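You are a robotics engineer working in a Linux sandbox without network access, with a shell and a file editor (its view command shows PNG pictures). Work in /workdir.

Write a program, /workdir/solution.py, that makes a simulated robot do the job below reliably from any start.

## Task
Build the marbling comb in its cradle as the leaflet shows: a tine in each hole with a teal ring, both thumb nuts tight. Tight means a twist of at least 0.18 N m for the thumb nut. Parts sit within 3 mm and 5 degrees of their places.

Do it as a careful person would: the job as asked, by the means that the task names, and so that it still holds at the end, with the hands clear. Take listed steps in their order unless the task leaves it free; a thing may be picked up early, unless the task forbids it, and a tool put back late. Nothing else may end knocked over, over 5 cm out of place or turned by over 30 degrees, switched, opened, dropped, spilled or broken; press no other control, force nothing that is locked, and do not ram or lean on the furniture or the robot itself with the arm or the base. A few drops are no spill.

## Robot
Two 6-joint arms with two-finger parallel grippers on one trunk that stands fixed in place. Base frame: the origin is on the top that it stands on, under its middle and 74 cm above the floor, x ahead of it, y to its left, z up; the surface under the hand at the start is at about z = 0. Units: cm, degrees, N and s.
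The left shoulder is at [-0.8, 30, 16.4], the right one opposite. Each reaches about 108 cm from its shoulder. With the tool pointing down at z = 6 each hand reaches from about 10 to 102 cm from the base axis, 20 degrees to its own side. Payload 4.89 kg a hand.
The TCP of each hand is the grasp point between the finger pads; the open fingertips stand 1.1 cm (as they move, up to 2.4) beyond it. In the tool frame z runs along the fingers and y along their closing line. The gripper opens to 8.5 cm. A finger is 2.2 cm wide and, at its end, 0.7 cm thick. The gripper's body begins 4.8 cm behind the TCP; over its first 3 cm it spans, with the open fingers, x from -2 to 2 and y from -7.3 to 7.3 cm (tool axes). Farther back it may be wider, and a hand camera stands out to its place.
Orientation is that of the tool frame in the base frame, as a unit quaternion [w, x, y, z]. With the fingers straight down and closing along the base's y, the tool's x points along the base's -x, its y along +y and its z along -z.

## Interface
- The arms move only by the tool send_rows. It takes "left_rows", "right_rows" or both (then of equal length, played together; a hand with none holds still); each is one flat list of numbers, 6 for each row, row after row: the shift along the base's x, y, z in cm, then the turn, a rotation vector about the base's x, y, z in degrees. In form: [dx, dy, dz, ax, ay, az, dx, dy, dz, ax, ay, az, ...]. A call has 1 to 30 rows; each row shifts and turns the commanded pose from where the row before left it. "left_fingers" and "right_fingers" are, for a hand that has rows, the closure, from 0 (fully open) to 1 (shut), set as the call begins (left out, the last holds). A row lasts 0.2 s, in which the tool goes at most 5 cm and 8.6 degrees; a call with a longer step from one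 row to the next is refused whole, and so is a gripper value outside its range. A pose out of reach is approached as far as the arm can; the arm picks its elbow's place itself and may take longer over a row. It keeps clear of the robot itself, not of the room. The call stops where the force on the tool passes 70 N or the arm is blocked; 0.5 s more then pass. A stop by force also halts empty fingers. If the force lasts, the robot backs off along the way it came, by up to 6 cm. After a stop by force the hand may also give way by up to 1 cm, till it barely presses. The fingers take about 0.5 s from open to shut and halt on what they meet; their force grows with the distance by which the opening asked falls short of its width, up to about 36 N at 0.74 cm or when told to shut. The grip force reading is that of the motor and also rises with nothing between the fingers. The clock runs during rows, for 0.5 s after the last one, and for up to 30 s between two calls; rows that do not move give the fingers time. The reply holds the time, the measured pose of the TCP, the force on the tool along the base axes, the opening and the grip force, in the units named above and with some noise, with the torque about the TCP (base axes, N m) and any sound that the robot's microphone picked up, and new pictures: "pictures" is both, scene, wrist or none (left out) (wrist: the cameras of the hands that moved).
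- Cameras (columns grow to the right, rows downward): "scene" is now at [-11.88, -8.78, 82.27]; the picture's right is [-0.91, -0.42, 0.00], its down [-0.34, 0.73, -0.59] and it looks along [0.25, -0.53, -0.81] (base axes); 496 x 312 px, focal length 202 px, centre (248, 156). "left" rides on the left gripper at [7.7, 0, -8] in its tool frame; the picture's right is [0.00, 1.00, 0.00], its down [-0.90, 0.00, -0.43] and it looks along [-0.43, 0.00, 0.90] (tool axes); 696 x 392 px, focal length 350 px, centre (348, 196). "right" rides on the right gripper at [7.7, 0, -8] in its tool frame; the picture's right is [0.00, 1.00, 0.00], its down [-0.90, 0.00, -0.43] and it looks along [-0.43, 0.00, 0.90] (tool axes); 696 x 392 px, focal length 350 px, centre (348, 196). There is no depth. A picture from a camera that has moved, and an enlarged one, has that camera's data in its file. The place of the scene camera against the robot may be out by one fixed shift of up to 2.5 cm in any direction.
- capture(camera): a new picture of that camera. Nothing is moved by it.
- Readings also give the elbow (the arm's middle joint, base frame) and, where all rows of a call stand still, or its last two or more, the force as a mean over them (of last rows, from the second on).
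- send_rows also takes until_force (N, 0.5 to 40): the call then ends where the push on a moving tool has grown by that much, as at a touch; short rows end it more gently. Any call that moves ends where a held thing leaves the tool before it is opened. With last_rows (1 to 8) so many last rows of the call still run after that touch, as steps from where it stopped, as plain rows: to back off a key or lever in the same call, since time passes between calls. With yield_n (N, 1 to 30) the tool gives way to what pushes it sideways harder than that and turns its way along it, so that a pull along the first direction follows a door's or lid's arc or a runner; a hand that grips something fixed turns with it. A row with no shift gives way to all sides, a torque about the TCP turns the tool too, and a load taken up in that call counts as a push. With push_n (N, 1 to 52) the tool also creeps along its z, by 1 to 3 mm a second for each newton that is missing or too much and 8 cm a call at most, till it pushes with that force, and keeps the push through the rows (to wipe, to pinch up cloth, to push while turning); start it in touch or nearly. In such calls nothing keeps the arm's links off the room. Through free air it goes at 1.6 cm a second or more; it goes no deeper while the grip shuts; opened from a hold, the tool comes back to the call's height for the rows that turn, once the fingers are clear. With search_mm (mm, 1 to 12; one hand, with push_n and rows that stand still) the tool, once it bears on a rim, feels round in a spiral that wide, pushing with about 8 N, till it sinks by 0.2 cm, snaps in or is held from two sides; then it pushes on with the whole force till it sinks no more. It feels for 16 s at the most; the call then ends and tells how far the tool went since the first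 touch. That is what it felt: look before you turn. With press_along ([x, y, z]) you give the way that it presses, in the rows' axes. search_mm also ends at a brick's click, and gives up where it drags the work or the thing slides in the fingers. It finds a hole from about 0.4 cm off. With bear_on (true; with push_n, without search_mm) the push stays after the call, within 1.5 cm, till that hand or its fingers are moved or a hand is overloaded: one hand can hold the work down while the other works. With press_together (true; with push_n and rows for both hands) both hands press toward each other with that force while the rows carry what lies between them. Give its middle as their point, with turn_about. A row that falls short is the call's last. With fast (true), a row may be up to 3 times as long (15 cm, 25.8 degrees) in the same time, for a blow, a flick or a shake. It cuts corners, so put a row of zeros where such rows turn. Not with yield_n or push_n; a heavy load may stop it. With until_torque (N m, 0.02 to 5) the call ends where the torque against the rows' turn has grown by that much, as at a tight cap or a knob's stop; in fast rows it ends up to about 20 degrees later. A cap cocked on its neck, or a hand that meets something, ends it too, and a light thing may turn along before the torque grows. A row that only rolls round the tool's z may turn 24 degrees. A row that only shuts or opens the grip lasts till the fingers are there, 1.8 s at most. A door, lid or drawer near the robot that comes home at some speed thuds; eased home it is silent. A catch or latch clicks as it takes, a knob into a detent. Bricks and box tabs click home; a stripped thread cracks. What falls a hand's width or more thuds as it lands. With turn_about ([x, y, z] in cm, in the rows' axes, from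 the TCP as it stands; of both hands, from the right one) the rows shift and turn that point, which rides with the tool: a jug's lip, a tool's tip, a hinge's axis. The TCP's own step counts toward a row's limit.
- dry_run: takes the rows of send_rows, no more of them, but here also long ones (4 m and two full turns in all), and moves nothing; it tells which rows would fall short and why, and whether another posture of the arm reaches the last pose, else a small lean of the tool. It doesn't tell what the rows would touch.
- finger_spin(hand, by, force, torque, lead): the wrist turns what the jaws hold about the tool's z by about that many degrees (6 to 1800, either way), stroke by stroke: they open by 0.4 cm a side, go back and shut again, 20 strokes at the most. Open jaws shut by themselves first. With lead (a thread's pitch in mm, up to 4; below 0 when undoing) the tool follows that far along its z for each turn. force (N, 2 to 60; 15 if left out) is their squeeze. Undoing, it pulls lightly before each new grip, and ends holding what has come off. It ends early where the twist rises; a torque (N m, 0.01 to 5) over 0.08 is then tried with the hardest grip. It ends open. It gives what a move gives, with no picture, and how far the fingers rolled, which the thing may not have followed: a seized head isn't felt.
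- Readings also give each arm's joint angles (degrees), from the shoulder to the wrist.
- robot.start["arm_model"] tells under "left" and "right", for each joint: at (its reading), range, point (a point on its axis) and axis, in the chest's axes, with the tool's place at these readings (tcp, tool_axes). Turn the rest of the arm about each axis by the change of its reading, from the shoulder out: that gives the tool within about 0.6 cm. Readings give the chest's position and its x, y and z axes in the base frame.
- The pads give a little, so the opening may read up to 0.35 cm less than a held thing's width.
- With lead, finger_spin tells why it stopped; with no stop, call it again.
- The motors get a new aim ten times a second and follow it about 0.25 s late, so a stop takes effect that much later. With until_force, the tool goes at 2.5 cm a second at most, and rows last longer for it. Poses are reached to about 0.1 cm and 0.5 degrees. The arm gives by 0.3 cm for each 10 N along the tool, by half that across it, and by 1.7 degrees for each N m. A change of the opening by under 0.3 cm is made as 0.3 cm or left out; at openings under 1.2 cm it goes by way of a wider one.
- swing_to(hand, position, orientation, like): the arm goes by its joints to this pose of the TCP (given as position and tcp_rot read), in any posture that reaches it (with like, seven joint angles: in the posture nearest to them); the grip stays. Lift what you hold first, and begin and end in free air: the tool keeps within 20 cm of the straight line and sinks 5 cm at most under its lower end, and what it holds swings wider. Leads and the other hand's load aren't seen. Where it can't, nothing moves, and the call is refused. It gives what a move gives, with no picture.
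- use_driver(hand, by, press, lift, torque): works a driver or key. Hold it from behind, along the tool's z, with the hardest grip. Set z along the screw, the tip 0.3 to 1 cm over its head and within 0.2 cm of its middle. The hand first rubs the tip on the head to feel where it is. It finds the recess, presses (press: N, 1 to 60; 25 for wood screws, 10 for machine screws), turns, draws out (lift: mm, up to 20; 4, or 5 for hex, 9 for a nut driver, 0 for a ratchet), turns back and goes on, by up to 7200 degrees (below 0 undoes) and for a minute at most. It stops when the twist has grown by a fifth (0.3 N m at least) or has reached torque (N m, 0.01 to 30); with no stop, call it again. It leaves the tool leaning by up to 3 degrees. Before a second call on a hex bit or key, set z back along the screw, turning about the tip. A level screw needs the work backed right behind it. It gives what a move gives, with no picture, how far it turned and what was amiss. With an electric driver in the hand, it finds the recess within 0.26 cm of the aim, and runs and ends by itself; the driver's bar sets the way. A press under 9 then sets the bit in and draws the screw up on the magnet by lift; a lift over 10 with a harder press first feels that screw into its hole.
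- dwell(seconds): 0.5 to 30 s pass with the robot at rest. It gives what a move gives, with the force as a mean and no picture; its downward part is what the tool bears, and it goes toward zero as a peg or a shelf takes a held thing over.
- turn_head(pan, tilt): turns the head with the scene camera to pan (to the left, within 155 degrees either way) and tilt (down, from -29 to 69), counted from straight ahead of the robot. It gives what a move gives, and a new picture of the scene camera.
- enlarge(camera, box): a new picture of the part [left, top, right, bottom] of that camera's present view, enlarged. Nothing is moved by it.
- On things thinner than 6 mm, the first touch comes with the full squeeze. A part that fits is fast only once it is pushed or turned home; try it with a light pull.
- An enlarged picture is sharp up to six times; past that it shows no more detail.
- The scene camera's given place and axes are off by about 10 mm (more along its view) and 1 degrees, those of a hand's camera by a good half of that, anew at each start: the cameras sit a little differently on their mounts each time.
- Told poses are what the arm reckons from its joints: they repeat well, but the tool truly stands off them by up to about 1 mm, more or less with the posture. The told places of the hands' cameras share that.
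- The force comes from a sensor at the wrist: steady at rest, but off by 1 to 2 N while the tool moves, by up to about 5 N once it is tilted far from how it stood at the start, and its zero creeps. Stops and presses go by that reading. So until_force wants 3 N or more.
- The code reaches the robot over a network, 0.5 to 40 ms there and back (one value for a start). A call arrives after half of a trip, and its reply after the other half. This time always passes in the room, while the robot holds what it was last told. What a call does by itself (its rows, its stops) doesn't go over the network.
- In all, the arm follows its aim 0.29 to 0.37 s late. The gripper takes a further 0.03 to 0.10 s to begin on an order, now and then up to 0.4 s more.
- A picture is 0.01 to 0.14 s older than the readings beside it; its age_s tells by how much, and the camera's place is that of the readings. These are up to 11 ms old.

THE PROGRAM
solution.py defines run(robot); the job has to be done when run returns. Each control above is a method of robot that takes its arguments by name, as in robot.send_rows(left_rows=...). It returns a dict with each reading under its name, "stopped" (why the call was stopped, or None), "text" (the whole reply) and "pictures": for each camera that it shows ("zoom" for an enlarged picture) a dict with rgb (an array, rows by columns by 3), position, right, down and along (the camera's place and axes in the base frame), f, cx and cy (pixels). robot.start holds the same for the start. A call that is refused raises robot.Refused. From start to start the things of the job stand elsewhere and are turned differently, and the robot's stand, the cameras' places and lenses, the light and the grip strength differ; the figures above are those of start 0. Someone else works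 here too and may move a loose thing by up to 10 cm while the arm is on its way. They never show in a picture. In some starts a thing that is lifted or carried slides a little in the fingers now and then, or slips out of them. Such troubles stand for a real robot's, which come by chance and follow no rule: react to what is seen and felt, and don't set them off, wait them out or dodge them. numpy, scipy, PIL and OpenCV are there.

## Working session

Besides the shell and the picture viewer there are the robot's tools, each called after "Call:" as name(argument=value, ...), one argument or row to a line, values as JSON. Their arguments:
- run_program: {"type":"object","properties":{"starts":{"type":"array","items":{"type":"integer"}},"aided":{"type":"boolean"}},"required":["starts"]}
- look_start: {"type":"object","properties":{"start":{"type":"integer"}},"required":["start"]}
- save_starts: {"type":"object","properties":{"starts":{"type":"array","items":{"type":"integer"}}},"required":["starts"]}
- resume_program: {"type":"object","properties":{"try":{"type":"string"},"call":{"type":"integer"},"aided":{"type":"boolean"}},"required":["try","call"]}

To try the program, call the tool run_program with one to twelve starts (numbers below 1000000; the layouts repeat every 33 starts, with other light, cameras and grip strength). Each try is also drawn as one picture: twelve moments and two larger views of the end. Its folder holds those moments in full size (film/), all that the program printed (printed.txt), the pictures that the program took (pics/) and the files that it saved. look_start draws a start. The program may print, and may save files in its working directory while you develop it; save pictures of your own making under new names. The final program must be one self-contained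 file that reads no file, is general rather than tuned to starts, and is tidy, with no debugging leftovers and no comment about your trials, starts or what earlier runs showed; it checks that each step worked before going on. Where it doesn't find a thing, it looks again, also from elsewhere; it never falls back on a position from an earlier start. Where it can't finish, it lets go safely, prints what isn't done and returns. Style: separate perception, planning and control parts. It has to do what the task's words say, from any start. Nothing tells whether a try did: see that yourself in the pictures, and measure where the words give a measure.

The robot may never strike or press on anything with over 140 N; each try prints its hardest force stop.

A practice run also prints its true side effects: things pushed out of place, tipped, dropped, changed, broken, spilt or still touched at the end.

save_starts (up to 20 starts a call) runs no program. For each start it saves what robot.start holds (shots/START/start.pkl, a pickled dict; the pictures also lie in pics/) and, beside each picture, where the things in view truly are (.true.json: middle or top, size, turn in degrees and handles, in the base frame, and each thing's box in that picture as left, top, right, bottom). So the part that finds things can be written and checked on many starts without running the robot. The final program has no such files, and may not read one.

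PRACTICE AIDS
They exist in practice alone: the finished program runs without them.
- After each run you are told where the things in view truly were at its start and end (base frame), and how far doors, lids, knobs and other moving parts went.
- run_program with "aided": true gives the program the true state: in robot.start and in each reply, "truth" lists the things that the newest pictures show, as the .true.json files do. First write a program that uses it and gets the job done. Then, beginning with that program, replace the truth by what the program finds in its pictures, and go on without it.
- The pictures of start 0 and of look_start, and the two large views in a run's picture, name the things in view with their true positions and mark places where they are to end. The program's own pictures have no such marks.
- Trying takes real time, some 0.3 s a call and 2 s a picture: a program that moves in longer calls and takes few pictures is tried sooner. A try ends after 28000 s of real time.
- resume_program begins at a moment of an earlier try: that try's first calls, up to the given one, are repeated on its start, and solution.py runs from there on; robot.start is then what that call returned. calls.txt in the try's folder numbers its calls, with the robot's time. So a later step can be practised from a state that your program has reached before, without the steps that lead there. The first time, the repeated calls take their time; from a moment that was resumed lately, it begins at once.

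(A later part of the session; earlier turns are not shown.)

```bash
cd /workdir/dev; cat parts/45_stock.py parts/46_checks.py
```

```text
def fit_lying_tine(view, guess, score, boxes):
    """A shank mirrors the room and has no steady outline, so the paints vouch for it and only the head is fitted."""
    head = fit([view], TINE, guess, 0.25, ON_TABLE * [0.1, 0.1, 1, 1, 1, 0.01], boxes, solids=TINE.solids[:1])
    return Fit(TINE, head.pose if head.shown > 0.7 else guess, score, 1.0, head.traces)


def spot(view, kind, freedom=ON_TABLE, boxes=()):
    """Fits of the things of that kind that a picture shows standing on the table."""
    error = np.clip(kind.size / 5, 0.6, 1.2 + kind.size / 30)
    fits = [fit_lying_tine(view, guess, score, boxes) if kind is TINE else fit([view], kind, guess, error, freedom, boxes)
            for guess, score in propose(view, kind, boxes)]
    return sorted([f for f in fits if f.worth > 0], key=lambda f: -f.worth)


def refit(view, kind, pose, boxes):
    """A loose thing's pose, if the picture shows it about where that pose puts it."""
    if kind is TINE:
        return next((f.pose for f in spot(view, kind, boxes=boxes) if same_place(kind, f.pose, pose, 1.5)), None)
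    found = fit([view], kind, pose, 0.6, ON_TABLE, boxes)
    print("   refit", kind.name, round(found.shown, 2), round(found.in_view, 2), step_between(pose, found.pose).round(2))
    return found.pose if found.shown >= 0.7 and found.in_view >= 0.25 else None


def same_place(kind, one, other, distance):
    turned = (yaw_of(one) - yaw_of(other) + kind.period / 2) % kind.period - kind.period / 2 if kind.period else 0
    axis = [(0, 0, 0), origin(kind.boxes[0].pose)]
    return norm(carry(one, axis) - carry(other, axis)).max() < distance and abs(turned) < 4 * distance


def in_conflict(kind, sighting, things):
    """Whether a sighting lies in or behind one of the things."""
    middle = origin(sighting.pose @ kind.boxes[0].pose)
    eye = origin(sighting.traces[0].view.pose)
    return any(box.distance(middle) < 0.3 or (thing.kind is LEAFLET and box.blocks(eye, middle))
               for thing in things for box in thing.boxes())


class Stock:
    """Gathers what a number of pictures show into one list of things, and finds the cameras' mounts from them."""

    def __init__(self):
        self.views, self.sightings, self.evidence = [], {kind: [] for kind in WANTED}, {}

    def add(self, view):
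        self.views.append(view)
        for kind, sightings in self.sightings.items():
            sightings += spot(view, kind, UNCALIBRATED)

    def is_new(self, sighting):
        """Whether it shows none of the things so far; close to its like, that takes a picture that shows both."""
        kind, view = sighting.kind, sighting.traces[0].view
        return not in_conflict(kind, sighting, self.evidence) and all(
            any(f is not sighting and f.traces[0].view is view for f in fits) for thing, fits in self.evidence.items()
            if thing.kind is kind and same_place(kind, thing.pose, sighting.pose, 6))

    def things(self):
        """For each kind as many things as are wanted, the best attested ones."""
        self.evidence = {}
        for kind, count in WANTED.items():
            for _ in range(count):
                free = [f for f in self.sightings[kind] if self.is_new(f)]
                groups = [[f] + [g for g in free if g is not f and same_place(kind, f.pose, g.pose, 2.8)]
                          for f in sorted(free, key=lambda f: -f.worth)]
                best = max(groups, key=lambda group: sum(f.worth for f in group), default=[])
                if sum(f.worth for f in best) > LEAST_WORTH:
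                    pose = best[0].pose
                    self.evidence[Thing(kind, flat(*origin(pose)[:2], yaw_of(pose) * (kind.period > 0)))] = best
        return list(self.evidence)

    def leads(self):
        """Points of things that are still wanted and that some picture hints at."""
        lacking = [kind for kind, count in WANTED.items() if sum(t.kind is kind for t in self.evidence) < count]
        hints = [(f.worth, carry(f.pose, kind.marks[0].points)) for kind in lacking for f in self.sightings[kind]
                 if self.is_new(f)]
        return [points for _, points in sorted(hints, key=lambda hint: -hint[0])]

    def bare_table(self):
        """Points among the job's things, 1 cm apart, at which the pictures show nothing else."""
        boxes = [thing.boxes()[0] for thing in self.evidence if thing.kind is not LEAFLET]
        corners = np.concatenate([carry(box.pose, oblong(*2 * box.half[:2], 0))[:, :2] for box in boxes])
        cells = dots(*(np.arange(np.floor(axis.min()) - 3, axis.max() + 4) for axis in corners.T), 0)
        sides = ConvexHull(corners).equations
        cells = cells[(cells[:, :2] @ sides[:, :2].T + sides[:, 2]).max(1) < 3]
        bare = np.min([box.distance(cells) for box in boxes], 0) < 1.5
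        for view in self.views:
            table = view.paint("grey") * (np.abs(view.light) < 0.35)
            bare |= view.sees(cells) & (view.sample(table, view.project(cells)) > 0.5)
        return cells[bare]

    def calibrate(self, mounts):
        """Adjusts the mounts and the things till all sightings agree; gives each hand's remaining doubt in cm."""
        things = [thing for thing in self.evidence if thing.kind is not LEAFLET]
        starts = [thing.pose for thing in things]
        seen = [(k, f.traces[0], SIDES.index(f.traces[0].view.side), turn(z=180 * np.round(
            (yaw_of(f.pose) - yaw_of(thing.pose)) / 180) if thing.kind.period else yaw_of(f.pose)))
                for k, thing in enumerate(things) for f in self.evidence[thing]]

        def unpack(x):
            moves = x[12:].reshape(-1, 3) * ON_TABLE[[0, 1, 5]] * [[1, 1, t.kind.period > 0] for t in things]
            return x[:12].reshape(2, 6) * MOUNT_ERROR, starts @ flat(*moves.T)

        x = np.zeros(12 + 3 * len(things))
        for noise in (8.0, 2.5, 0.7):
            def misfits(x):
                offsets, poses = unpack(x)
                return np.concatenate([t.misfit(poses[k] @ turned, offsets[side])[t.found] / noise
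                                       for k, t, side, turned in seen])

            x, spread = robust_solve(misfits, x)
        offsets, poses = unpack(x)
        for side, offset in zip(SIDES, offsets):
            mounts[side][:] = offset
        for thing, pose in zip(things, poses):
            thing.put(pose)
        return dict(zip(SIDES, norm((np.sqrt(np.diag(spread))[:12].reshape(2, 6) * MOUNT_ERROR)[:, :3])))


def ringed_holes(view, spine):
    """The holes that have a teal ring, or None if the picture does not tell for every hole."""
    rings = np.array([carry(spine.pose, circle(0.52, SPINE_TOP, x, y, 12)) for x, y in HOLES])
    seen = view.sees(rings)
    teal = (view.sample(view.paint("teal"), view.project(rings)) * seen).sum(1) / np.maximum(seen.sum(1), 1)
    if (seen.mean(1) < 0.5).any() or (np.abs(teal - 0.3) < 0.1).any():
        return None
    return [hole for hole, share in zip(HOLES, teal) if share > 0.3]


def shows_tine(view, pose, boxes):
    """Whether a tine's bare metal head shows where that pose puts it; None if the place is out of sight."""
    inside = np.concatenate([circle(0.3, z, count=8) for z in (SHANK + 0.3, TINE_TOP)])
    if view.sees(carry(pose, inside), boxes).mean() < 0.7:
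        return None
    head = fit([view], TINE, pose, 0.25, np.array([0.12, 0.12, 0.1, 0.5, 0.5, 1e-3]), boxes, shift(), TINE.solids[:1])
    pixels = view.project(carry(head.pose, inside))
    grey, light = view.sample(view.paint("grey"), pixels).mean(), view.sample(view.light, pixels).mean()
    print("   tine?", round(head.shown, 2), round(grey, 2), round(light, 2))
    return grey > 0.6 and head.shown + min(abs(light), 0.3) > 0.6


def fit_held(view, kind, tool, held):
    """Where a held part sits in the fingers: about as before, or else slid and swivelled between the pads."""
    across = unit(held[1, :3] * [1, 1, 0])
    pivot = frame(np.stack([np.cross(across, UP), across, UP], 1), carry(inverse(held), [PADS])[0])

    def attempt(slide, error, freedom):
        return fit([view], kind, tool @ held @ pivot @ slide @ inverse(pivot), error, freedom, pivot=pivot)

    snug = attempt(np.eye(4), 0.25, AS_GRIPPED)
    change = step_between(tool @ held @ pivot, snug.pose @ pivot)
    if not kind.period and snug.shown > 0.8 and norm(change[:3]) < 0.25 and norm(change[3:]) < 3:
        return snug
    best = attempt(np.eye(4), 0.8 if kind.period else 0.3, SLID)
    if best.shown < 0.8:
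        x, z, swivel = grid((-0.6, 0, 0.6), (-0.4, 0.2), (-16, -6, 6, 16))
        fits = [best] + [attempt(slide, 0.4, SLID) for slide in shift(x, 0, z) @ turn(y=swivel)]
        best = max(fits, key=lambda f: (f.shown + 0.08 * (f is fits[0])) * min(f.in_view, fits[0].in_view))
    return best
```

```bash
cd /workdir/dev; cat parts/50_planning.py
```

```text
# =============================================================================
# Planning
# =============================================================================

# Room is told in four figures: what the robot's own limits leave, the gap from the arm to the things,
# the gap from the held part to the things, and the height of hand and part over the travel floor.
CLOSE = np.array([0.0, 0.12, -np.inf, -np.inf])
TRAVEL = np.array([1.5, 2.0, 2.0, 0.0])
AMPLE = 6.0  # more room than this is not told apart
LOW_FLOOR, HIGH_FLOOR = 7.0, 29.0  # over the job's loose things, and over whatever else may stand about
SWING = np.array([1.0, 1.0, 0.7, 0.5, 0.45, 0.25])  # about how far the hand goes for a degree of each joint
TUCKED = np.array([[0, -15, 100, 85, 90, 0], [0, -40, 110, 70, 90, 0]], float)
LEANS = np.array([0, 12, -12, 22, -22, 32, -32, 42, -42, 52], float)
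CORNER_LEANS, CORNER_BITE = np.array([24.0, 34, 44]), 0.52  # and how far under a lying head's middle the pads reach
HOVER = 2.0  # a held part is aimed from this far over its seat
STAND_OFF = 9.0  # the empty hand comes and goes along its own axis, and looks from this far back
STOP_OVER_COST = 8.0
LANDINGS = flat(0, np.array([-0.3, 0.3]), np.array([5, -5]))  # how far off a part may come to lie on the table
MIDDLE = np.array([34.0, 0.0, 0.0])  # where both arms reach with ease
STEP = 7.5  # a nut is turned by whole numbers of this angle
STROKES = (30, 37.5, FACE, 2 * FACE, 3 * FACE, 4 * FACE)  # whole faces keep the pads flat on the nut


@dataclass
class Rig:
    """An arm as it is to move: its opening, and the part that it holds with its pose in the tool frame."""

    side: str
    opening: float
    kind: Kind = None
    held: np.ndarray = None


@dataclass
class Move:
    """One carry: which hand takes the part, how (the tool's pose in the part's frame), and where to."""

    cost: float
    side: str
    grip: np.ndarray
    seat: Seat


@dataclass
class Stroke:
    """How a nut is turned: which hand, its pose from the nut's foot at the stroke's start, and how far it turns."""

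    cost: float
    side: str
    grip: np.ndarray
    arc: float


@cache
def grips(kind, to_carry=True):
    """The tool's poses, in a part's frame, in which it can be held, and what each costs.

    A round part is carried only so that the camera sees past it to its seat.  A tine can also be
    held by the very corner of the pads, which leaves the fingers clear of the table as it lies.
    """
    lean, offset = grid(LEANS[(LEANS > -15) | (kind.period > 0) | (not to_carry)], kind.hold.offsets)
    slant, low_corner = np.radians(np.abs(lean)), np.interp(np.abs(lean), [0, 20, 45], [1.1, 0.6, 0.3])
    tips = vec(offset + np.sign(lean) * (1.1 * np.cos(slant) - low_corner), 0, kind.hold.lowest + 1.1 * np.sin(slant))
    poses = shift(*tips.T) @ tool_axes(0, lean)
    costs = (lean / np.where(lean < 0, 16, 25)) ** 2 + 0.3 * np.abs(offset)
    if kind is TINE:
        slant = np.radians(90 - LYING_TILT - CORNER_LEANS)
        tips = shift(1.1 - CORNER_BITE / 2 / np.sin(slant), 0, CORNER_BITE / 2 / np.cos(slant))
        poses = np.concatenate([poses, shift(z=HEAD) @ tool_axes(0, CORNER_LEANS) @ tips])
        costs = np.concatenate([costs, 2 + ((CORNER_LEANS - 34) / 20) ** 2])
    poses = poses @ shift(z=-finger_reach(kind.hold.width))
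    centres, radii = hand_shape(kind.hold.opening).moved(poses).spheres()
    clear = np.min([box.distance(centres) - radii for box in kind.boxes], (0, 2)) > 0.2
    return poses[clear], costs[clear]


def turns(kind):
    """The turns about its upright that leave a part as it is."""
    return turn(z=np.arange(0, 360, kind.period or 15))


def swing(start, end):
    return norm((end - start) * SWING)


class Planner:
    """Chooses postures and routes from what is known of the robot and the table."""

    def __init__(self, body, world):
        self.body, self.world, self.rest, self.known = body, world, {}, {}
        self.failed = []  # parts, and moves that did not work out with them

    def idle(self, side):
        """The posture of the other arm while this one works."""
        return self.rest.get(OTHER[side], self.body.joints(OTHER[side]))

    def room(self, rig, joints, idle=None):
        """The four figures of room for each posture; idle is the other arm's posture, if not the present one."""
        joints = np.asarray(joints, float)
        room = np.full(joints.shape[:-1] + (4,), -np.inf)
        arm, other = ARMS[rig.side], OTHER[rig.side]
        able = arm.slack(np.nan_to_num(joints)) > -1
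        if not able.any():
            return room
        joints, idle = joints[able], self.body.joints(other) if idle is None else idle
        tool, links = arm.pose(joints), arm.links(joints)
        idle_tool, idle_opening = ARMS[other].pose(idle), self.body.opening(other)
        hand = hand_keep_out(rig.opening).moved(tool)
        beside = HEAD_COLUMN + ARMS[other].links(idle)
        rest_of_robot = beside + hand_keep_out(idle_opening).moved(idle_tool)
        limits = [arm.slack(joints), (hand + links[arm.WRIST]).gaps(links[arm.ROOT]).min(-1) - KEEP_OUT,
                  (hand + links[arm.MOVING]).gaps(rest_of_robot).min(-1) - KEEP_OUT]
        hand = hand_shape(rig.opening).moved(tool)
        limits.append(10 * (self.gap(links[arm.SHOULDERS]) - 0.15))
        arm_gap = np.minimum(self.gap(hand), self.gap(links[arm.OUTER]) - 0.8)
        load_gap, height = np.full(len(joints), AMPLE), self.height(hand)
        if rig.kind:
            load = rig.kind.hold.rods.moved(tool @ np.broadcast_to(rig.held, able.shape + (4, 4))[able])
            robot = links[arm.ROOT] + beside + hand_shape(idle_opening).moved(idle_tool)
            limits.append(2 * (load.gaps(robot).min(-1) - 0.3))
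            load_gap, height = self.gap(load), np.minimum(height, self.height(load))
        room[able] = np.stack([np.min(limits, 0), arm_gap, load_gap, height], -1)
        return room

    def gap(self, rods):
        """The least gap from the rods to the table and the things on it."""
        centres, radii = rods.spheres()
        gaps = np.minimum(centres[..., 2] - radii, AMPLE)
        for thing in self.world.things:
            near = norm(centres - thing.middle()) < radii + 1.3 * thing.kind.size + AMPLE
            points, sizes = centres[near], np.broadcast_to(radii, near.shape)[near]
            if len(points):
                gaps[near] = np.min([gaps[near]] + [box.distance(points) - sizes for box in thing.boxes()], 0)
        return gaps.min(-1)

    def height(self, rods):
        """How far the rods stay over the travel floor, which is low only round the job's things."""
        ends, radii = np.concatenate([rods.a, rods.b], -2), np.tile(rods.radius, 2)
        away = np.full(ends.shape[:-1], np.inf)
        for thing in self.world.things if self.rest else ():
            if thing.kind is not LEAFLET:
                away = np.minimum(away, norm((ends - thing.middle())[..., :2]) - thing.kind.size)
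        return (ends[..., 2] - radii - np.interp(away, [16, 30], [LOW_FLOOR, HIGH_FLOOR])).min(-1)

    # ---- routes ----

    def route(self, rig, goal):
        """Postures that lead from the present one to the goal in straight legs of the joints, or None."""
        arm = ARMS[rig.side]
        ends = np.stack([self.body.joints(rig.side), goal])
        ends_room = np.maximum(self.room(rig, ends), -20)

        def passable(joints):
            easing = ends_room - 0.1 + 0.12 * swing(joints[:, None], ends)[..., None]
            return (self.room(rig, joints) >= np.minimum(easing.min(1), TRAVEL)).all(-1)

        def leg_is_free(start, end):
            return passable(np.linspace(start, end, int(swing(start, end) / 1.5) + 3)[1:-1]).all()

        if leg_is_free(*ends):
            return [goal]
        line = arm.pose(np.linspace(*ends, 5))
        outward = unit((origin(line) - arm.foot) * [1, 1, 0])
        stops = [arm.joints(shift(*(out * outward + up * UP).T) @ line)
                 for out, up in ((0, 4), (0, 10), (0, 22), (7, 4), (12, 12), (-10, 10), (-20, 22))]
        headings = np.concatenate([ends[:, 0], np.arange(ends[:, 0].min() - 30, ends[:, 0].max() + 31, 30)])
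        heading, posture, roll = grid(headings, range(len(TUCKED)), ends[:, 5])
        stops.append(TUCKED[posture] + np.outer(heading, np.eye(6)[0]) + np.outer(roll, np.eye(6)[5]))
        stops = np.concatenate(stops)
        stops = np.concatenate([ends, stops[(self.room(rig, stops) >= TRAVEL).all(-1)]])
        lengths, checked = swing(stops[:, None], stops) + 8, set()
        lengths[0, 1] = 0
        for _ in range(250):
            before, way = dijkstra(lengths, indices=0, return_predecessors=True)[1], [1]
            if before[1] < 0:
                break
            while way[0]:
                way.insert(0, before[way[0]])
            for leg in zip(way, way[1:]):
                if leg not in checked and not leg_is_free(*stops[list(leg)]):
                    lengths[leg] = 0
                    break
                checked.add(leg)
            else:
                return list(stops[way[1:]])
        return None

    def choose_rests(self):
        """For each arm, the folded posture in which it is least in the other one's way."""
        places = np.concatenate([carry(self.world.all(CRADLE)[0].pose, dots([-10, -5, 0, 5, 10], [0], 12))]
                                + [[thing.middle() + 6 * UP] for thing in self.world.things if thing.kind.hold])
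        place, yaw, lean = grid(range(len(places)), np.arange(0, 360, 45), (0, 25))
        chosen = {}
        for side, arm in ARMS.items():
            working = ARMS[OTHER[side]]
            joints = working.joints(shift(*places[place].T) @ tool_axes(yaw, lean))
            joints = joints[working.slack(np.nan_to_num(joints)) > 0]
            busy = working.links(joints)[arm.MOVING] + hand_keep_out(4).moved(working.pose(joints))
            rests = TUCKED[0] + np.outer(np.arange(-165, 166, 15), np.eye(6)[0])
            rests = rests[(self.room(Rig(side, FULL_OPENING), rests, TUCKED[0] - [90, 0, 0, 0, 0, 0]) >= TRAVEL).all(-1)]
            gaps = [np.minimum(busy.gaps(arm.links(rest) + hand_keep_out(4).moved(arm.pose(rest))).min(-1), 6).sum()
                    for rest in rests]
            chosen[side] = rests[np.argmax(np.array(gaps) / max(len(joints), 1) - 0.0005 * np.abs(rests[:, 0]))]
        self.rest = chosen

    def sweep(self, side):
        """The headings between which the arm's shoulder can turn from its rest without meeting a thing."""
        arm, headings = ARMS[side], np.arange(-180.0, 181, 2)
        links = arm.links(TUCKED[0] + np.outer(headings, np.eye(6)[0]))
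        barred, rest = headings[self.gap(links[arm.SHOULDERS]) < 0.3], self.rest[side][0]
        return barred[barred < rest].max(initial=-180) - 3, barred[barred > rest].min(initial=180) + 3

    # ---- viewpoints ----

    def viewpoints(self, sides, points, weights, distance, unlike=()):
        """Hands and postures whose camera sees the most of the weighted points, the best first.

        Postures in which the tool is turned like one of the unlike poses count less.
        """
        aims, left = [], weights.copy()
        while len(aims) < 10 and left.max() > 0.05 * weights.max():
            aims.append(points[left.argmax()])
            left[norm(points - aims[-1]) < 0.3 * distance] = 0
        aims.append(np.average(points, axis=0, weights=weights))
        aim, yaw, slope = grid(range(len(aims)), np.arange(0, 360, 30), (0, 18, 36))
        axes = (tool_axes(yaw, slope - 25.5) @ CAMERA)[:, :3, :3]
        tools = frame(axes, np.array(aims)[aim] - distance * axes[:, :, 2]) @ inverse(CAMERA)
        leaflets, choices = [box for thing in self.world.all(LEAFLET) for box in thing.boxes()], []
        for side in sides:
            arm, other, idle = ARMS[side], ARMS[OTHER[side]], self.idle(side)
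            rig, joints = Rig(side, self.body.opening(side)), arm.joints(tools)
            low, high = self.sweep(side) if self.rest else (-180, 180)
            fine = ((self.room(rig, joints, idle) >= TRAVEL + [0.5, 0.5, 0, 0]).all(-1)
                    & (joints[:, 0] > low) & (joints[:, 0] < high))
            joints, poses = joints[fine], tools[fine]
            in_tool = carry(inverse(poses), points)
            x, y, z = np.moveaxis(carry(inverse(CAMERA), in_tool), -1, 0)
            seen = (np.abs(x) < 0.88 * z) & (np.abs(y) < 0.48 * z) & (norm(vec(x, y, z)) < 1.5 * distance)
            for box in finger_boxes(rig.opening):
                seen &= ~box.blocks(origin(CAMERA), in_tool)
            worth = 1 / (1 + swing(self.body.joints(side), joints) / 400)
            for pose in unlike:
                worth = worth * np.clip(norm(step_between(pose, poses)[:, 3:]) / 110, 0.05, 1)
            in_the_way = HEAD_COLUMN + other.links(idle, arm.VISIBLE) + hand_shape(4)[8:].moved(other.pose(idle))
            for k in np.argsort(-(seen @ weights) * worth)[:50]:
                links = in_the_way + arm.links(joints[k], arm.VISIBLE)[arm.ROOT]
                clear = ~hidden(origin(poses[k] @ CAMERA), points[seen[k]], leaflets, links)
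                choices.append((weights[seen[k]] @ clear * worth[k], side, joints[k]))
        return [choice[1:] for choice in sorted(choices, key=lambda choice: -choice[0]) if choice[0] > 0]

    # ---- carries ----

    def strain(self, side, kind, tools, held, rise, stand_off=STAND_OFF):
        """What it costs to work at each pose of the tool; infinite where it cannot be done.

        The empty hand needs its stand-off behind the pose, the loaded one a rise above it.
        """
        arm, idle, (low, high) = ARMS[side], self.idle(side), self.sweep(side)
        joints = arm.joints(np.stack([tools, tools @ shift(z=-stand_off), shift(z=rise) @ tools]))
        with np.errstate(invalid="ignore"):
            fine = ((swing(joints[:1], joints) < 45) & (joints[..., 0] > low) & (joints[..., 0] < high)).all(0)
        room = np.full(tools.shape[:-2] + (4,), np.inf)
        for stage, loaded in zip(joints, (False, False, True)):
            load = (kind, np.broadcast_to(held, tools.shape)[fine]) if loaded else ()
            room[fine] = np.minimum(room[fine], self.room(Rig(side, kind.hold.opening, *load), stage[fine], idle))
            fine &= (room >= CLOSE).all(-1)
        cost = 6 * np.clip(1 - room[..., 0] / 3.2, 0, 1) ** 2 + 2 * np.clip(1 - room[..., 1] / 0.6, 0, 1) ** 2
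        return np.where(fine, cost, np.inf)

    def ways(self, side, kind, pose, rise):
        """What it costs to hold a part at that pose, for each of its grips and turns."""
        key = (side, kind, rise, np.array([pose] + [thing.pose for thing in self.world.things]).tobytes())
            holds = grips(kind)[0][:, None]
            self.known[key] = self.strain(side, kind, pose @ turns(kind) @ holds, inverse(holds), rise)

    def moves(self, part, seat):
        """The carries that take the part straight to the seat, the best first."""
        kind, moves = part.kind, []
        holds, costs = grips(kind)
        for side in SIDES:
            with self.world.supposing(without=[part]):
                takes = self.ways(side, kind, part.pose, lift_for(part))
                if not np.isfinite(takes).any():
                    continue
                puts = np.min([self.ways(side, kind, shift(z=fall) @ seat.pose, seat.depth + HOVER) + fall / 2
                               for fall in seat.falls], 0)
            reach = swing(self.body.joints(side), ARMS[side].joints(part.pose @ turns(kind) @ holds[:, None]))
            totals = takes + np.nan_to_num(reach) / 250 + (costs + puts.min(1))[:, None]
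            for failed in [move for tried, move in self.failed if tried is part and move.side == side]:
                totals += 1.5 * (norm(step_between(failed.grip, turns(kind) @ holds[:, None])[..., 3:]) < 25)
            moves += [Move(totals[g, t], side, turns(kind)[t] @ holds[g], seat)
                      for g, t in np.argwhere(np.isfinite(totals))]
        return sorted(moves, key=lambda move: move.cost)

    def cost(self, part, seat):
        return min([move.cost for move in self.moves(part, seat)[:1]], default=np.inf)

    def can_take(self, part):
        """Whether a hand can take the part up without much strain."""
        with self.world.supposing(without=[part]):
            return any((self.ways(side, part.kind, part.pose, lift_for(part)).min(1) + grips(part.kind)[1]).min()
                       < STOP_OVER_COST for side in SIDES)

    def free_seats(self, part, near):
        """Places where the part can be set down for a while: in a holder, then on the table near that point."""
        kind, bare = part.kind, self.world.bare
        seats = [seat for holder in self.world.all(HOLDER) if kind is TINE for seat in holder_seats(holder)]
        middles = bare[(bare[:, :2] % 2 == 0).all(1)]
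        place, heading = grid(range(len(middles)), kind.headings(15 if kind.period else 30))
        poses, rods = flat(*middles[place, :2].T, heading), kind.hold.rods.moved(kind.rest)
        patch = dots(*(np.arange(axis.min() - 1.5, axis.max() + 1.6) for axis in np.concatenate([rods.a, rods.b]).T[:2]), 0)
        poses = poses[np.isin(np.round(carry(poses, patch)) @ [1000, 1, 0], bare @ [1000, 1, 0]).mean(1) > 0.95]
        centres, radii = rods.moved(poses).spheres()
        gaps = np.min([(box.distance(centres) - radii).min(-1) for box in self.world.boxes(but=[part])], 0)
        variety = np.random.default_rng(0).exponential(12, len(poses))
        ranks = norm((origin(poses) - near)[:, :2]) + 8 * np.clip(3.5 - gaps, 0, None) + variety
        poses = poses[[k for k in np.argsort(ranks) if gaps[k] > 1.3]]
        return ([seat for seat in seats if not self.world.occupant(seat)]
                + [Seat(None, pose @ kind.rest, falls=(0.0, 0.2)) for pose in poses[:70]])

    def stop_overs(self, part, seats, built=()):
        """Carries to places from which the part can go on to each of the seats, once those parts are built in."""
        kind, found, ahead = part.kind, [], origin(seats[0].pose)
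        for count, stop in enumerate(self.free_seats(part, ahead + 20 * unit(MIDDLE - ahead))):
            landings = [stop.local] if stop.base else stop.local @ inverse(kind.rest) @ LANDINGS @ kind.rest
            with self.world.supposing(without=[part]), self.world.supposing_built(built):
                onward = max(self.cost(Thing(kind, local, stop.base), seat) for seat in seats for local in landings)
            if np.isfinite(onward):
                found += [Move(move.cost + onward, move.side, move.grip, stop) for move in self.moves(part, stop)[:2]]
            if found and min(move.cost for move in found) < 2 * grips(kind)[1][-1] * (kind is TINE) + 3 + 0.2 * count:
                break
        return sorted(found, key=lambda move: move.cost)

    def options(self, part, seat, patience):
        """Carries that bring the part on toward the seat: straight ones up to that cost, stop-overs, the rest."""
        straight = self.moves(part, seat)
        yield from [move for move in straight if move.cost < patience][:10]
        yield from self.stop_overs(part, [seat])[:8]
        yield from [move for move in straight if move.cost >= patience][:10]

    def pairs(self, parts, seats):
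        """Which part is to go to which seat, as part and seat; the easiest first."""
        with self.world.supposing(without=[part for part in parts if part.kind is TINE]):
            costs = np.array([[min(self.cost(part, seat), 3 * STOP_OVER_COST) for seat in seats] for part in parts])
        pairs = [(parts[p], seats[s]) for p, s in zip(*linear_sum_assignment(costs))]
        return sorted(pairs, key=lambda pair: (min(self.cost(*pair), 3 * STOP_OVER_COST), not self.can_take(pair[0])))

    def puts(self, rig, seat):
        """How the held part can be turned in the seat, and from what height it is let go; the best first."""
        turned, fall = grid(range(len(turns(rig.kind))), seat.falls)
        turned = turns(rig.kind)[turned]
        tools = shift(z=fall) @ seat.pose @ turned @ inverse(rig.held)
        costs = (self.strain(rig.side, rig.kind, tools, rig.held, seat.depth + HOVER) + fall
                 + np.nan_to_num(swing(self.body.joints(rig.side), ARMS[rig.side].joints(tools))) / 250)
        return [(turned[k], fall[k]) for k in np.argsort(costs) if np.isfinite(costs[k])]

    def strokes(self, seat):
        """Ways to turn a nut clockwise on that stud, the best first."""
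        (holds, costs), strokes = grips(NUT, to_carry=False), []
        down = shift(*origin(seat.pose) + (NUT_DOWN - seat.local[2, 3]) * UP)
        axes = turn(z=-np.arange(0, 360, STEP)) @ holds[:, None]
        for side in SIDES:
            with self.world.supposing(without=[self.world.occupant(seat)]):
                turning, coming = (self.strain(side, NUT, down @ axes, inverse(holds[:, None]), NUT_CATCH, back)
                                   for back in (0.0, STAND_OFF))
            joints = ARMS[side].joints(down @ axes)
            smooth = np.nan_to_num(swing(joints, np.roll(joints, 1, 1)), nan=99) < 15
            worst = turning
            for count, arc in enumerate(np.arange(STEP, STROKES[-1] + 1, STEP), 1):
                worst = np.maximum(worst, np.roll(np.where(smooth, turning, np.inf), -count, 1))
                totals = (np.maximum(worst, np.roll(coming, -(count // 2), 1)) + 0.3 * costs[:, None]
                          + 300 / arc + 2 * (arc < FACE))
                strokes += [Stroke(totals[g, t], side, axes[g, t], arc) for g, t in enumerate(totals.argmin(1))
                            if arc in STROKES and np.isfinite(totals[g, t])]
        return sorted(strokes, key=lambda stroke: stroke.cost)


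def lift_for(part):
    """How far a part has to be raised to be clear of where it sits."""
    return max(LOW_FLOOR + 0.5 - part.pose[2, 3], 3.0 if part.base is None else SHANK + 1.5 if part.kind is TINE else 4.0)
```

```bash
cd /workdir/dev; cat parts/60_control.py
```

```text
# =============================================================================
# Control
# =============================================================================

ROW_SHIFT, ROW_TURN, CALL_ROWS = 4.6, 8.0, 30


class Body:
    """The robot: its latest readings, its cameras, and the moves that it is given."""

    def __init__(self, robot):
        self.robot, self.state = robot, dict(robot.start)
        self.mounts = {side: np.zeros(6) for side in SIDES}  # how far each camera sits off its told place

    def call(self, control, **arguments):
        try:
            reply = getattr(self.robot, control)(**arguments)
        except self.robot.Refused as refusal:
            raise Failure(f"{control} was refused: {refusal}") from refusal
        self.state.update(reply)
        return reply

    # ---- readings ----

    def pose(self, side):
        axes = Rotation.from_quat(np.roll(self.state[side + "_tcp_rot"], -1)).as_matrix()
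        return frame(axes, self.state[side + "_position"])

    def joints(self, side):
        return np.delete(np.array(self.state[side + "_joint angles"], float), 2)

    def opening(self, side):
        return self.state[side + "_opening"]

    def holds(self, side, kind):
        return abs(self.opening(side) - kind.hold.width + 0.05) < 0.35 and self.state[side + "_grip_force"] > 6

    def wrench(self, side):
        """Force on the tool, and torque about the TCP."""
        return np.array(self.state[side + "_ft_force"], float), np.array(self.state[side + "_ft_torque"], float)

    # ---- cameras ----

    def view(self, side, picture, whole=None):
        arm, other = ARMS[side], OTHER[side]
        links = (HEAD_COLUMN + arm.links(self.joints(side), arm.VISIBLE)[arm.ROOT]
                 + ARMS[other].links(self.joints(other), arm.VISIBLE)
                 + hand_shape(self.opening(other)).moved(self.pose(other)))
        fingers = [box.moved(self.pose(side)) for box in finger_boxes(self.opening(side))]
        picture = dict(picture, position=origin(self.pose(side) @ CAMERA))  # so that pictures and moves agree
        return View(side, picture, self.mounts[side], fingers, links, whole)

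    def look(self, side):
        return self.view(side, self.call("capture", camera=side)["pictures"][side])

    def magnify(self, side, whole, points):
        """An enlarged picture of the part of the whole view that holds the points."""
        pixels = np.clip(whole.project(points), 0, whole.size)
        size = whole.size * np.clip((np.ptp(pixels, axis=0) / whole.size).max() + 0.03, 0.25, 1)
        corner = np.clip((pixels.min(0) + pixels.max(0) - size) / 2, 0, whole.size - size)
        box = [int(value) for value in (*corner, *(corner + size))]
        return self.view(side, self.call("enlarge", camera=side, box=box)["pictures"]["zoom"], whole)

    # ---- moves ----

    def rows(self, side, poses, start=None):
        return step_between(np.concatenate([[self.pose(side) if start is None else start], poses[:-1]]), poses)

    def follow(self, side, poses, opening=None, start=None, **options):
        """Takes the tool through the poses, one for each row; tells whether it was stopped.

        The rows lead on from where the tool is, or from the start that it was last sent to.
        """
        rows = self.rows(side, np.asarray(poses), start)
        if opening is not None:
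            options[side + "_fingers"] = float(np.clip(1 - opening / FULL_OPENING, 0, 1))
        for first in range(0, len(rows), CALL_ROWS):
            options[side + "_rows"] = rows[first:first + CALL_ROWS].ravel().tolist()
            stopped = self.call("send_rows", **options)["stopped"]
            if stopped and "left the tool" in stopped and not opening:
                raise Dropped(f"the part slipped from the {side} hand")
            if stopped:
                return True
        return False

    def set_fingers(self, side, opening):
        self.follow(side, [self.pose(side)], opening)

    def glide(self, side, goal, pace=1.0, **options):
        """A straight move at that share of the top speed; tells whether it was stopped."""
        start = self.pose(side)
        return self.follow(side, between(start, goal, eased(effort(step_between(start, goal)) / pace)), **options)

    def settle(self, side, goal, within=0.04):
        """Takes out what is left between the tool and the goal."""
        for _ in range(3):
            left = step_between(self.pose(side), goal)
            if norm(left[:3]) < within and norm(left[3:]) < 6 * within:
                return
            self.glide(side, goal, 0.5)
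        if norm(left[:3]) > 0.5 or norm(left[3:]) > 2:
            raise Failure(f"the {side} hand falls short of its aim")

    def lower(self, side, goal, entry, touch):
        """Goes straight down to the goal or a touch, creeping at the end and at that height over it.

        Gives how far the tool stays short.
        """
        heights = [self.pose(side)[2, 3] - goal[2, 3]]
        while heights[-1] > 0:
            creep = heights[-1] < 0.5 or -0.5 < heights[-1] - entry < 0.6
            heights.append(max(0.0, heights[-1] - (0.1 if creep else 0.3)))
        self.follow(side, shift(z=heights[1:] or [0.0]) @ goal, until_force=touch)
        return self.pose(side)[2, 3] - goal[2, 3]

    def route_poses(self, side, route):
        arm, poses = ARMS[side], []
        for start, end in zip([self.joints(side)] + route, route):
            fine = np.linspace(start, end, 100)
            along = arm.pose(fine)
            spent = np.concatenate([[0], np.cumsum(effort(step_between(along[:-1], along[1:])) + 1e-6)])
            shares = np.interp(eased(spent[-1]) * spent[-1], spent, np.linspace(0, 1, len(fine)))
            poses.append(arm.pose(start + shares[:, None] * (end - start)))
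        return np.concatenate(poses)

    def travel(self, side, route, opening=None):
        poses = self.route_poses(side, route)
        if self.follow(side, np.concatenate([poses, poses[-1:]]), opening):
            raise Failure(f"the {side} arm was stopped on its way")
        if swing(self.joints(side), route[-1]) > 8:
            raise Failure(f"the {side} arm did not arrive")

    def can_follow(self, side, route, then=()):
        """Asks the robot whether it could go along the route, and from there straight through further poses."""
        poses = self.route_poses(side, route)
        picks = np.linspace(len(poses) - 1, 0, min(len(poses), CALL_ROWS - len(then)))[::-1]
        poses = np.array([*poses[np.round(picks).astype(int)], *then])
        try:
            return "every row is in reach" in self.call("dry_run", **{side + "_rows": self.rows(side, poses).ravel().tolist()})["text"]
        except Failure:
            return False


class Crank:
    """A hand at a nut, that turns about the nut's axis and follows its thread; angles grow clockwise."""

    def __init__(self, body, stroke, nut, centre):
        self.body, self.side, self.grip, self.arc = body, stroke.side, stroke.grip, stroke.arc
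        self.nut, self.centre, self.angle, self.shut = nut, centre, stroke.arc / 2, False
        self.idle = np.polynomial.Polynomial([0.0])

    def tool(self, angle):
        return shift(*self.centre, self.nut.pose[2, 3]) @ turn(z=-angle) @ self.grip

    def turn_to(self, angle):
        start, pace = self.angle, 0.6 if self.shut else 1.0
        angles = start + (angle - start) * eased(abs(angle - start) / ROW_TURN / pace)
        sinking = np.minimum(PITCH * (angles - start) / 360, self.nut.local[2, 3] - NUT_DOWN) * self.shut
        if self.body.follow(self.side, shift(z=-sinking) @ self.tool(angles), start=self.tool(start)):
            raise Failure("the hand was stopped as it turned about the nut")
        self.angle, self.nut.local = angle, shift(z=-sinking[-1]) @ self.nut.local

    def take_hold(self, angle=0.0):
        self.let_go()
        self.turn_to(angle)
        self.body.settle(self.side, self.tool(angle), 0.12)
        self.body.set_fingers(self.side, 0)
        self.shut = True
        if not self.body.holds(self.side, NUT):
            raise Failure("the fingers missed the nut")

    def let_go(self):
        if self.shut:
            self.body.set_fingers(self.side, NUT.hold.opening)
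            self.shut = False

    def twist(self):
        """The torque about the nut's axis that the wrist feels."""
        force, torque = self.body.wrench(self.side)
        lever = (origin(self.body.pose(self.side)) - vec(*self.centre, 0)) / 100
        return torque[2] + np.cross(lever, force)[2] - self.idle(self.angle)

    def steps(self, angle, size):
        """Turns to the angle in steps, and yields the twist at rest after each."""
        for angle in np.linspace(self.angle, angle, round(abs(angle - self.angle) / size) + 1)[1:]:
            self.turn_to(angle)
            yield self.twist()

    def tare(self, arc):
        """Learns what the wrist's sensor reads along that arc with the fingers open."""
        self.let_go()
        self.turn_to(0)
        readings = [(self.angle, twist) for end in (arc, 0) for twist in self.steps(end, STEP)]
        self.idle = np.polynomial.Polynomial.fit(*np.transpose(readings), 2)
        print("   idle", np.round(readings, 2)[:, 1])


def effort(steps):
    """How many rows each step takes at the top speed."""
    return np.maximum(norm(steps[..., :3]) / ROW_SHIFT, norm(steps[..., 3:]) / ROW_TURN)


def eased(rows):
    """How far along a move of that many full rows each row ends, if it starts and stops gently."""
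    for count in range(1, int(rows) + 6):
        order = np.arange(count)
        sizes = np.minimum(1, np.minimum(0.5 * (order + 1), 0.3 * (count - order)))
        if sizes.sum() >= rows:
            break
    return np.cumsum(sizes) / sizes.sum()
```

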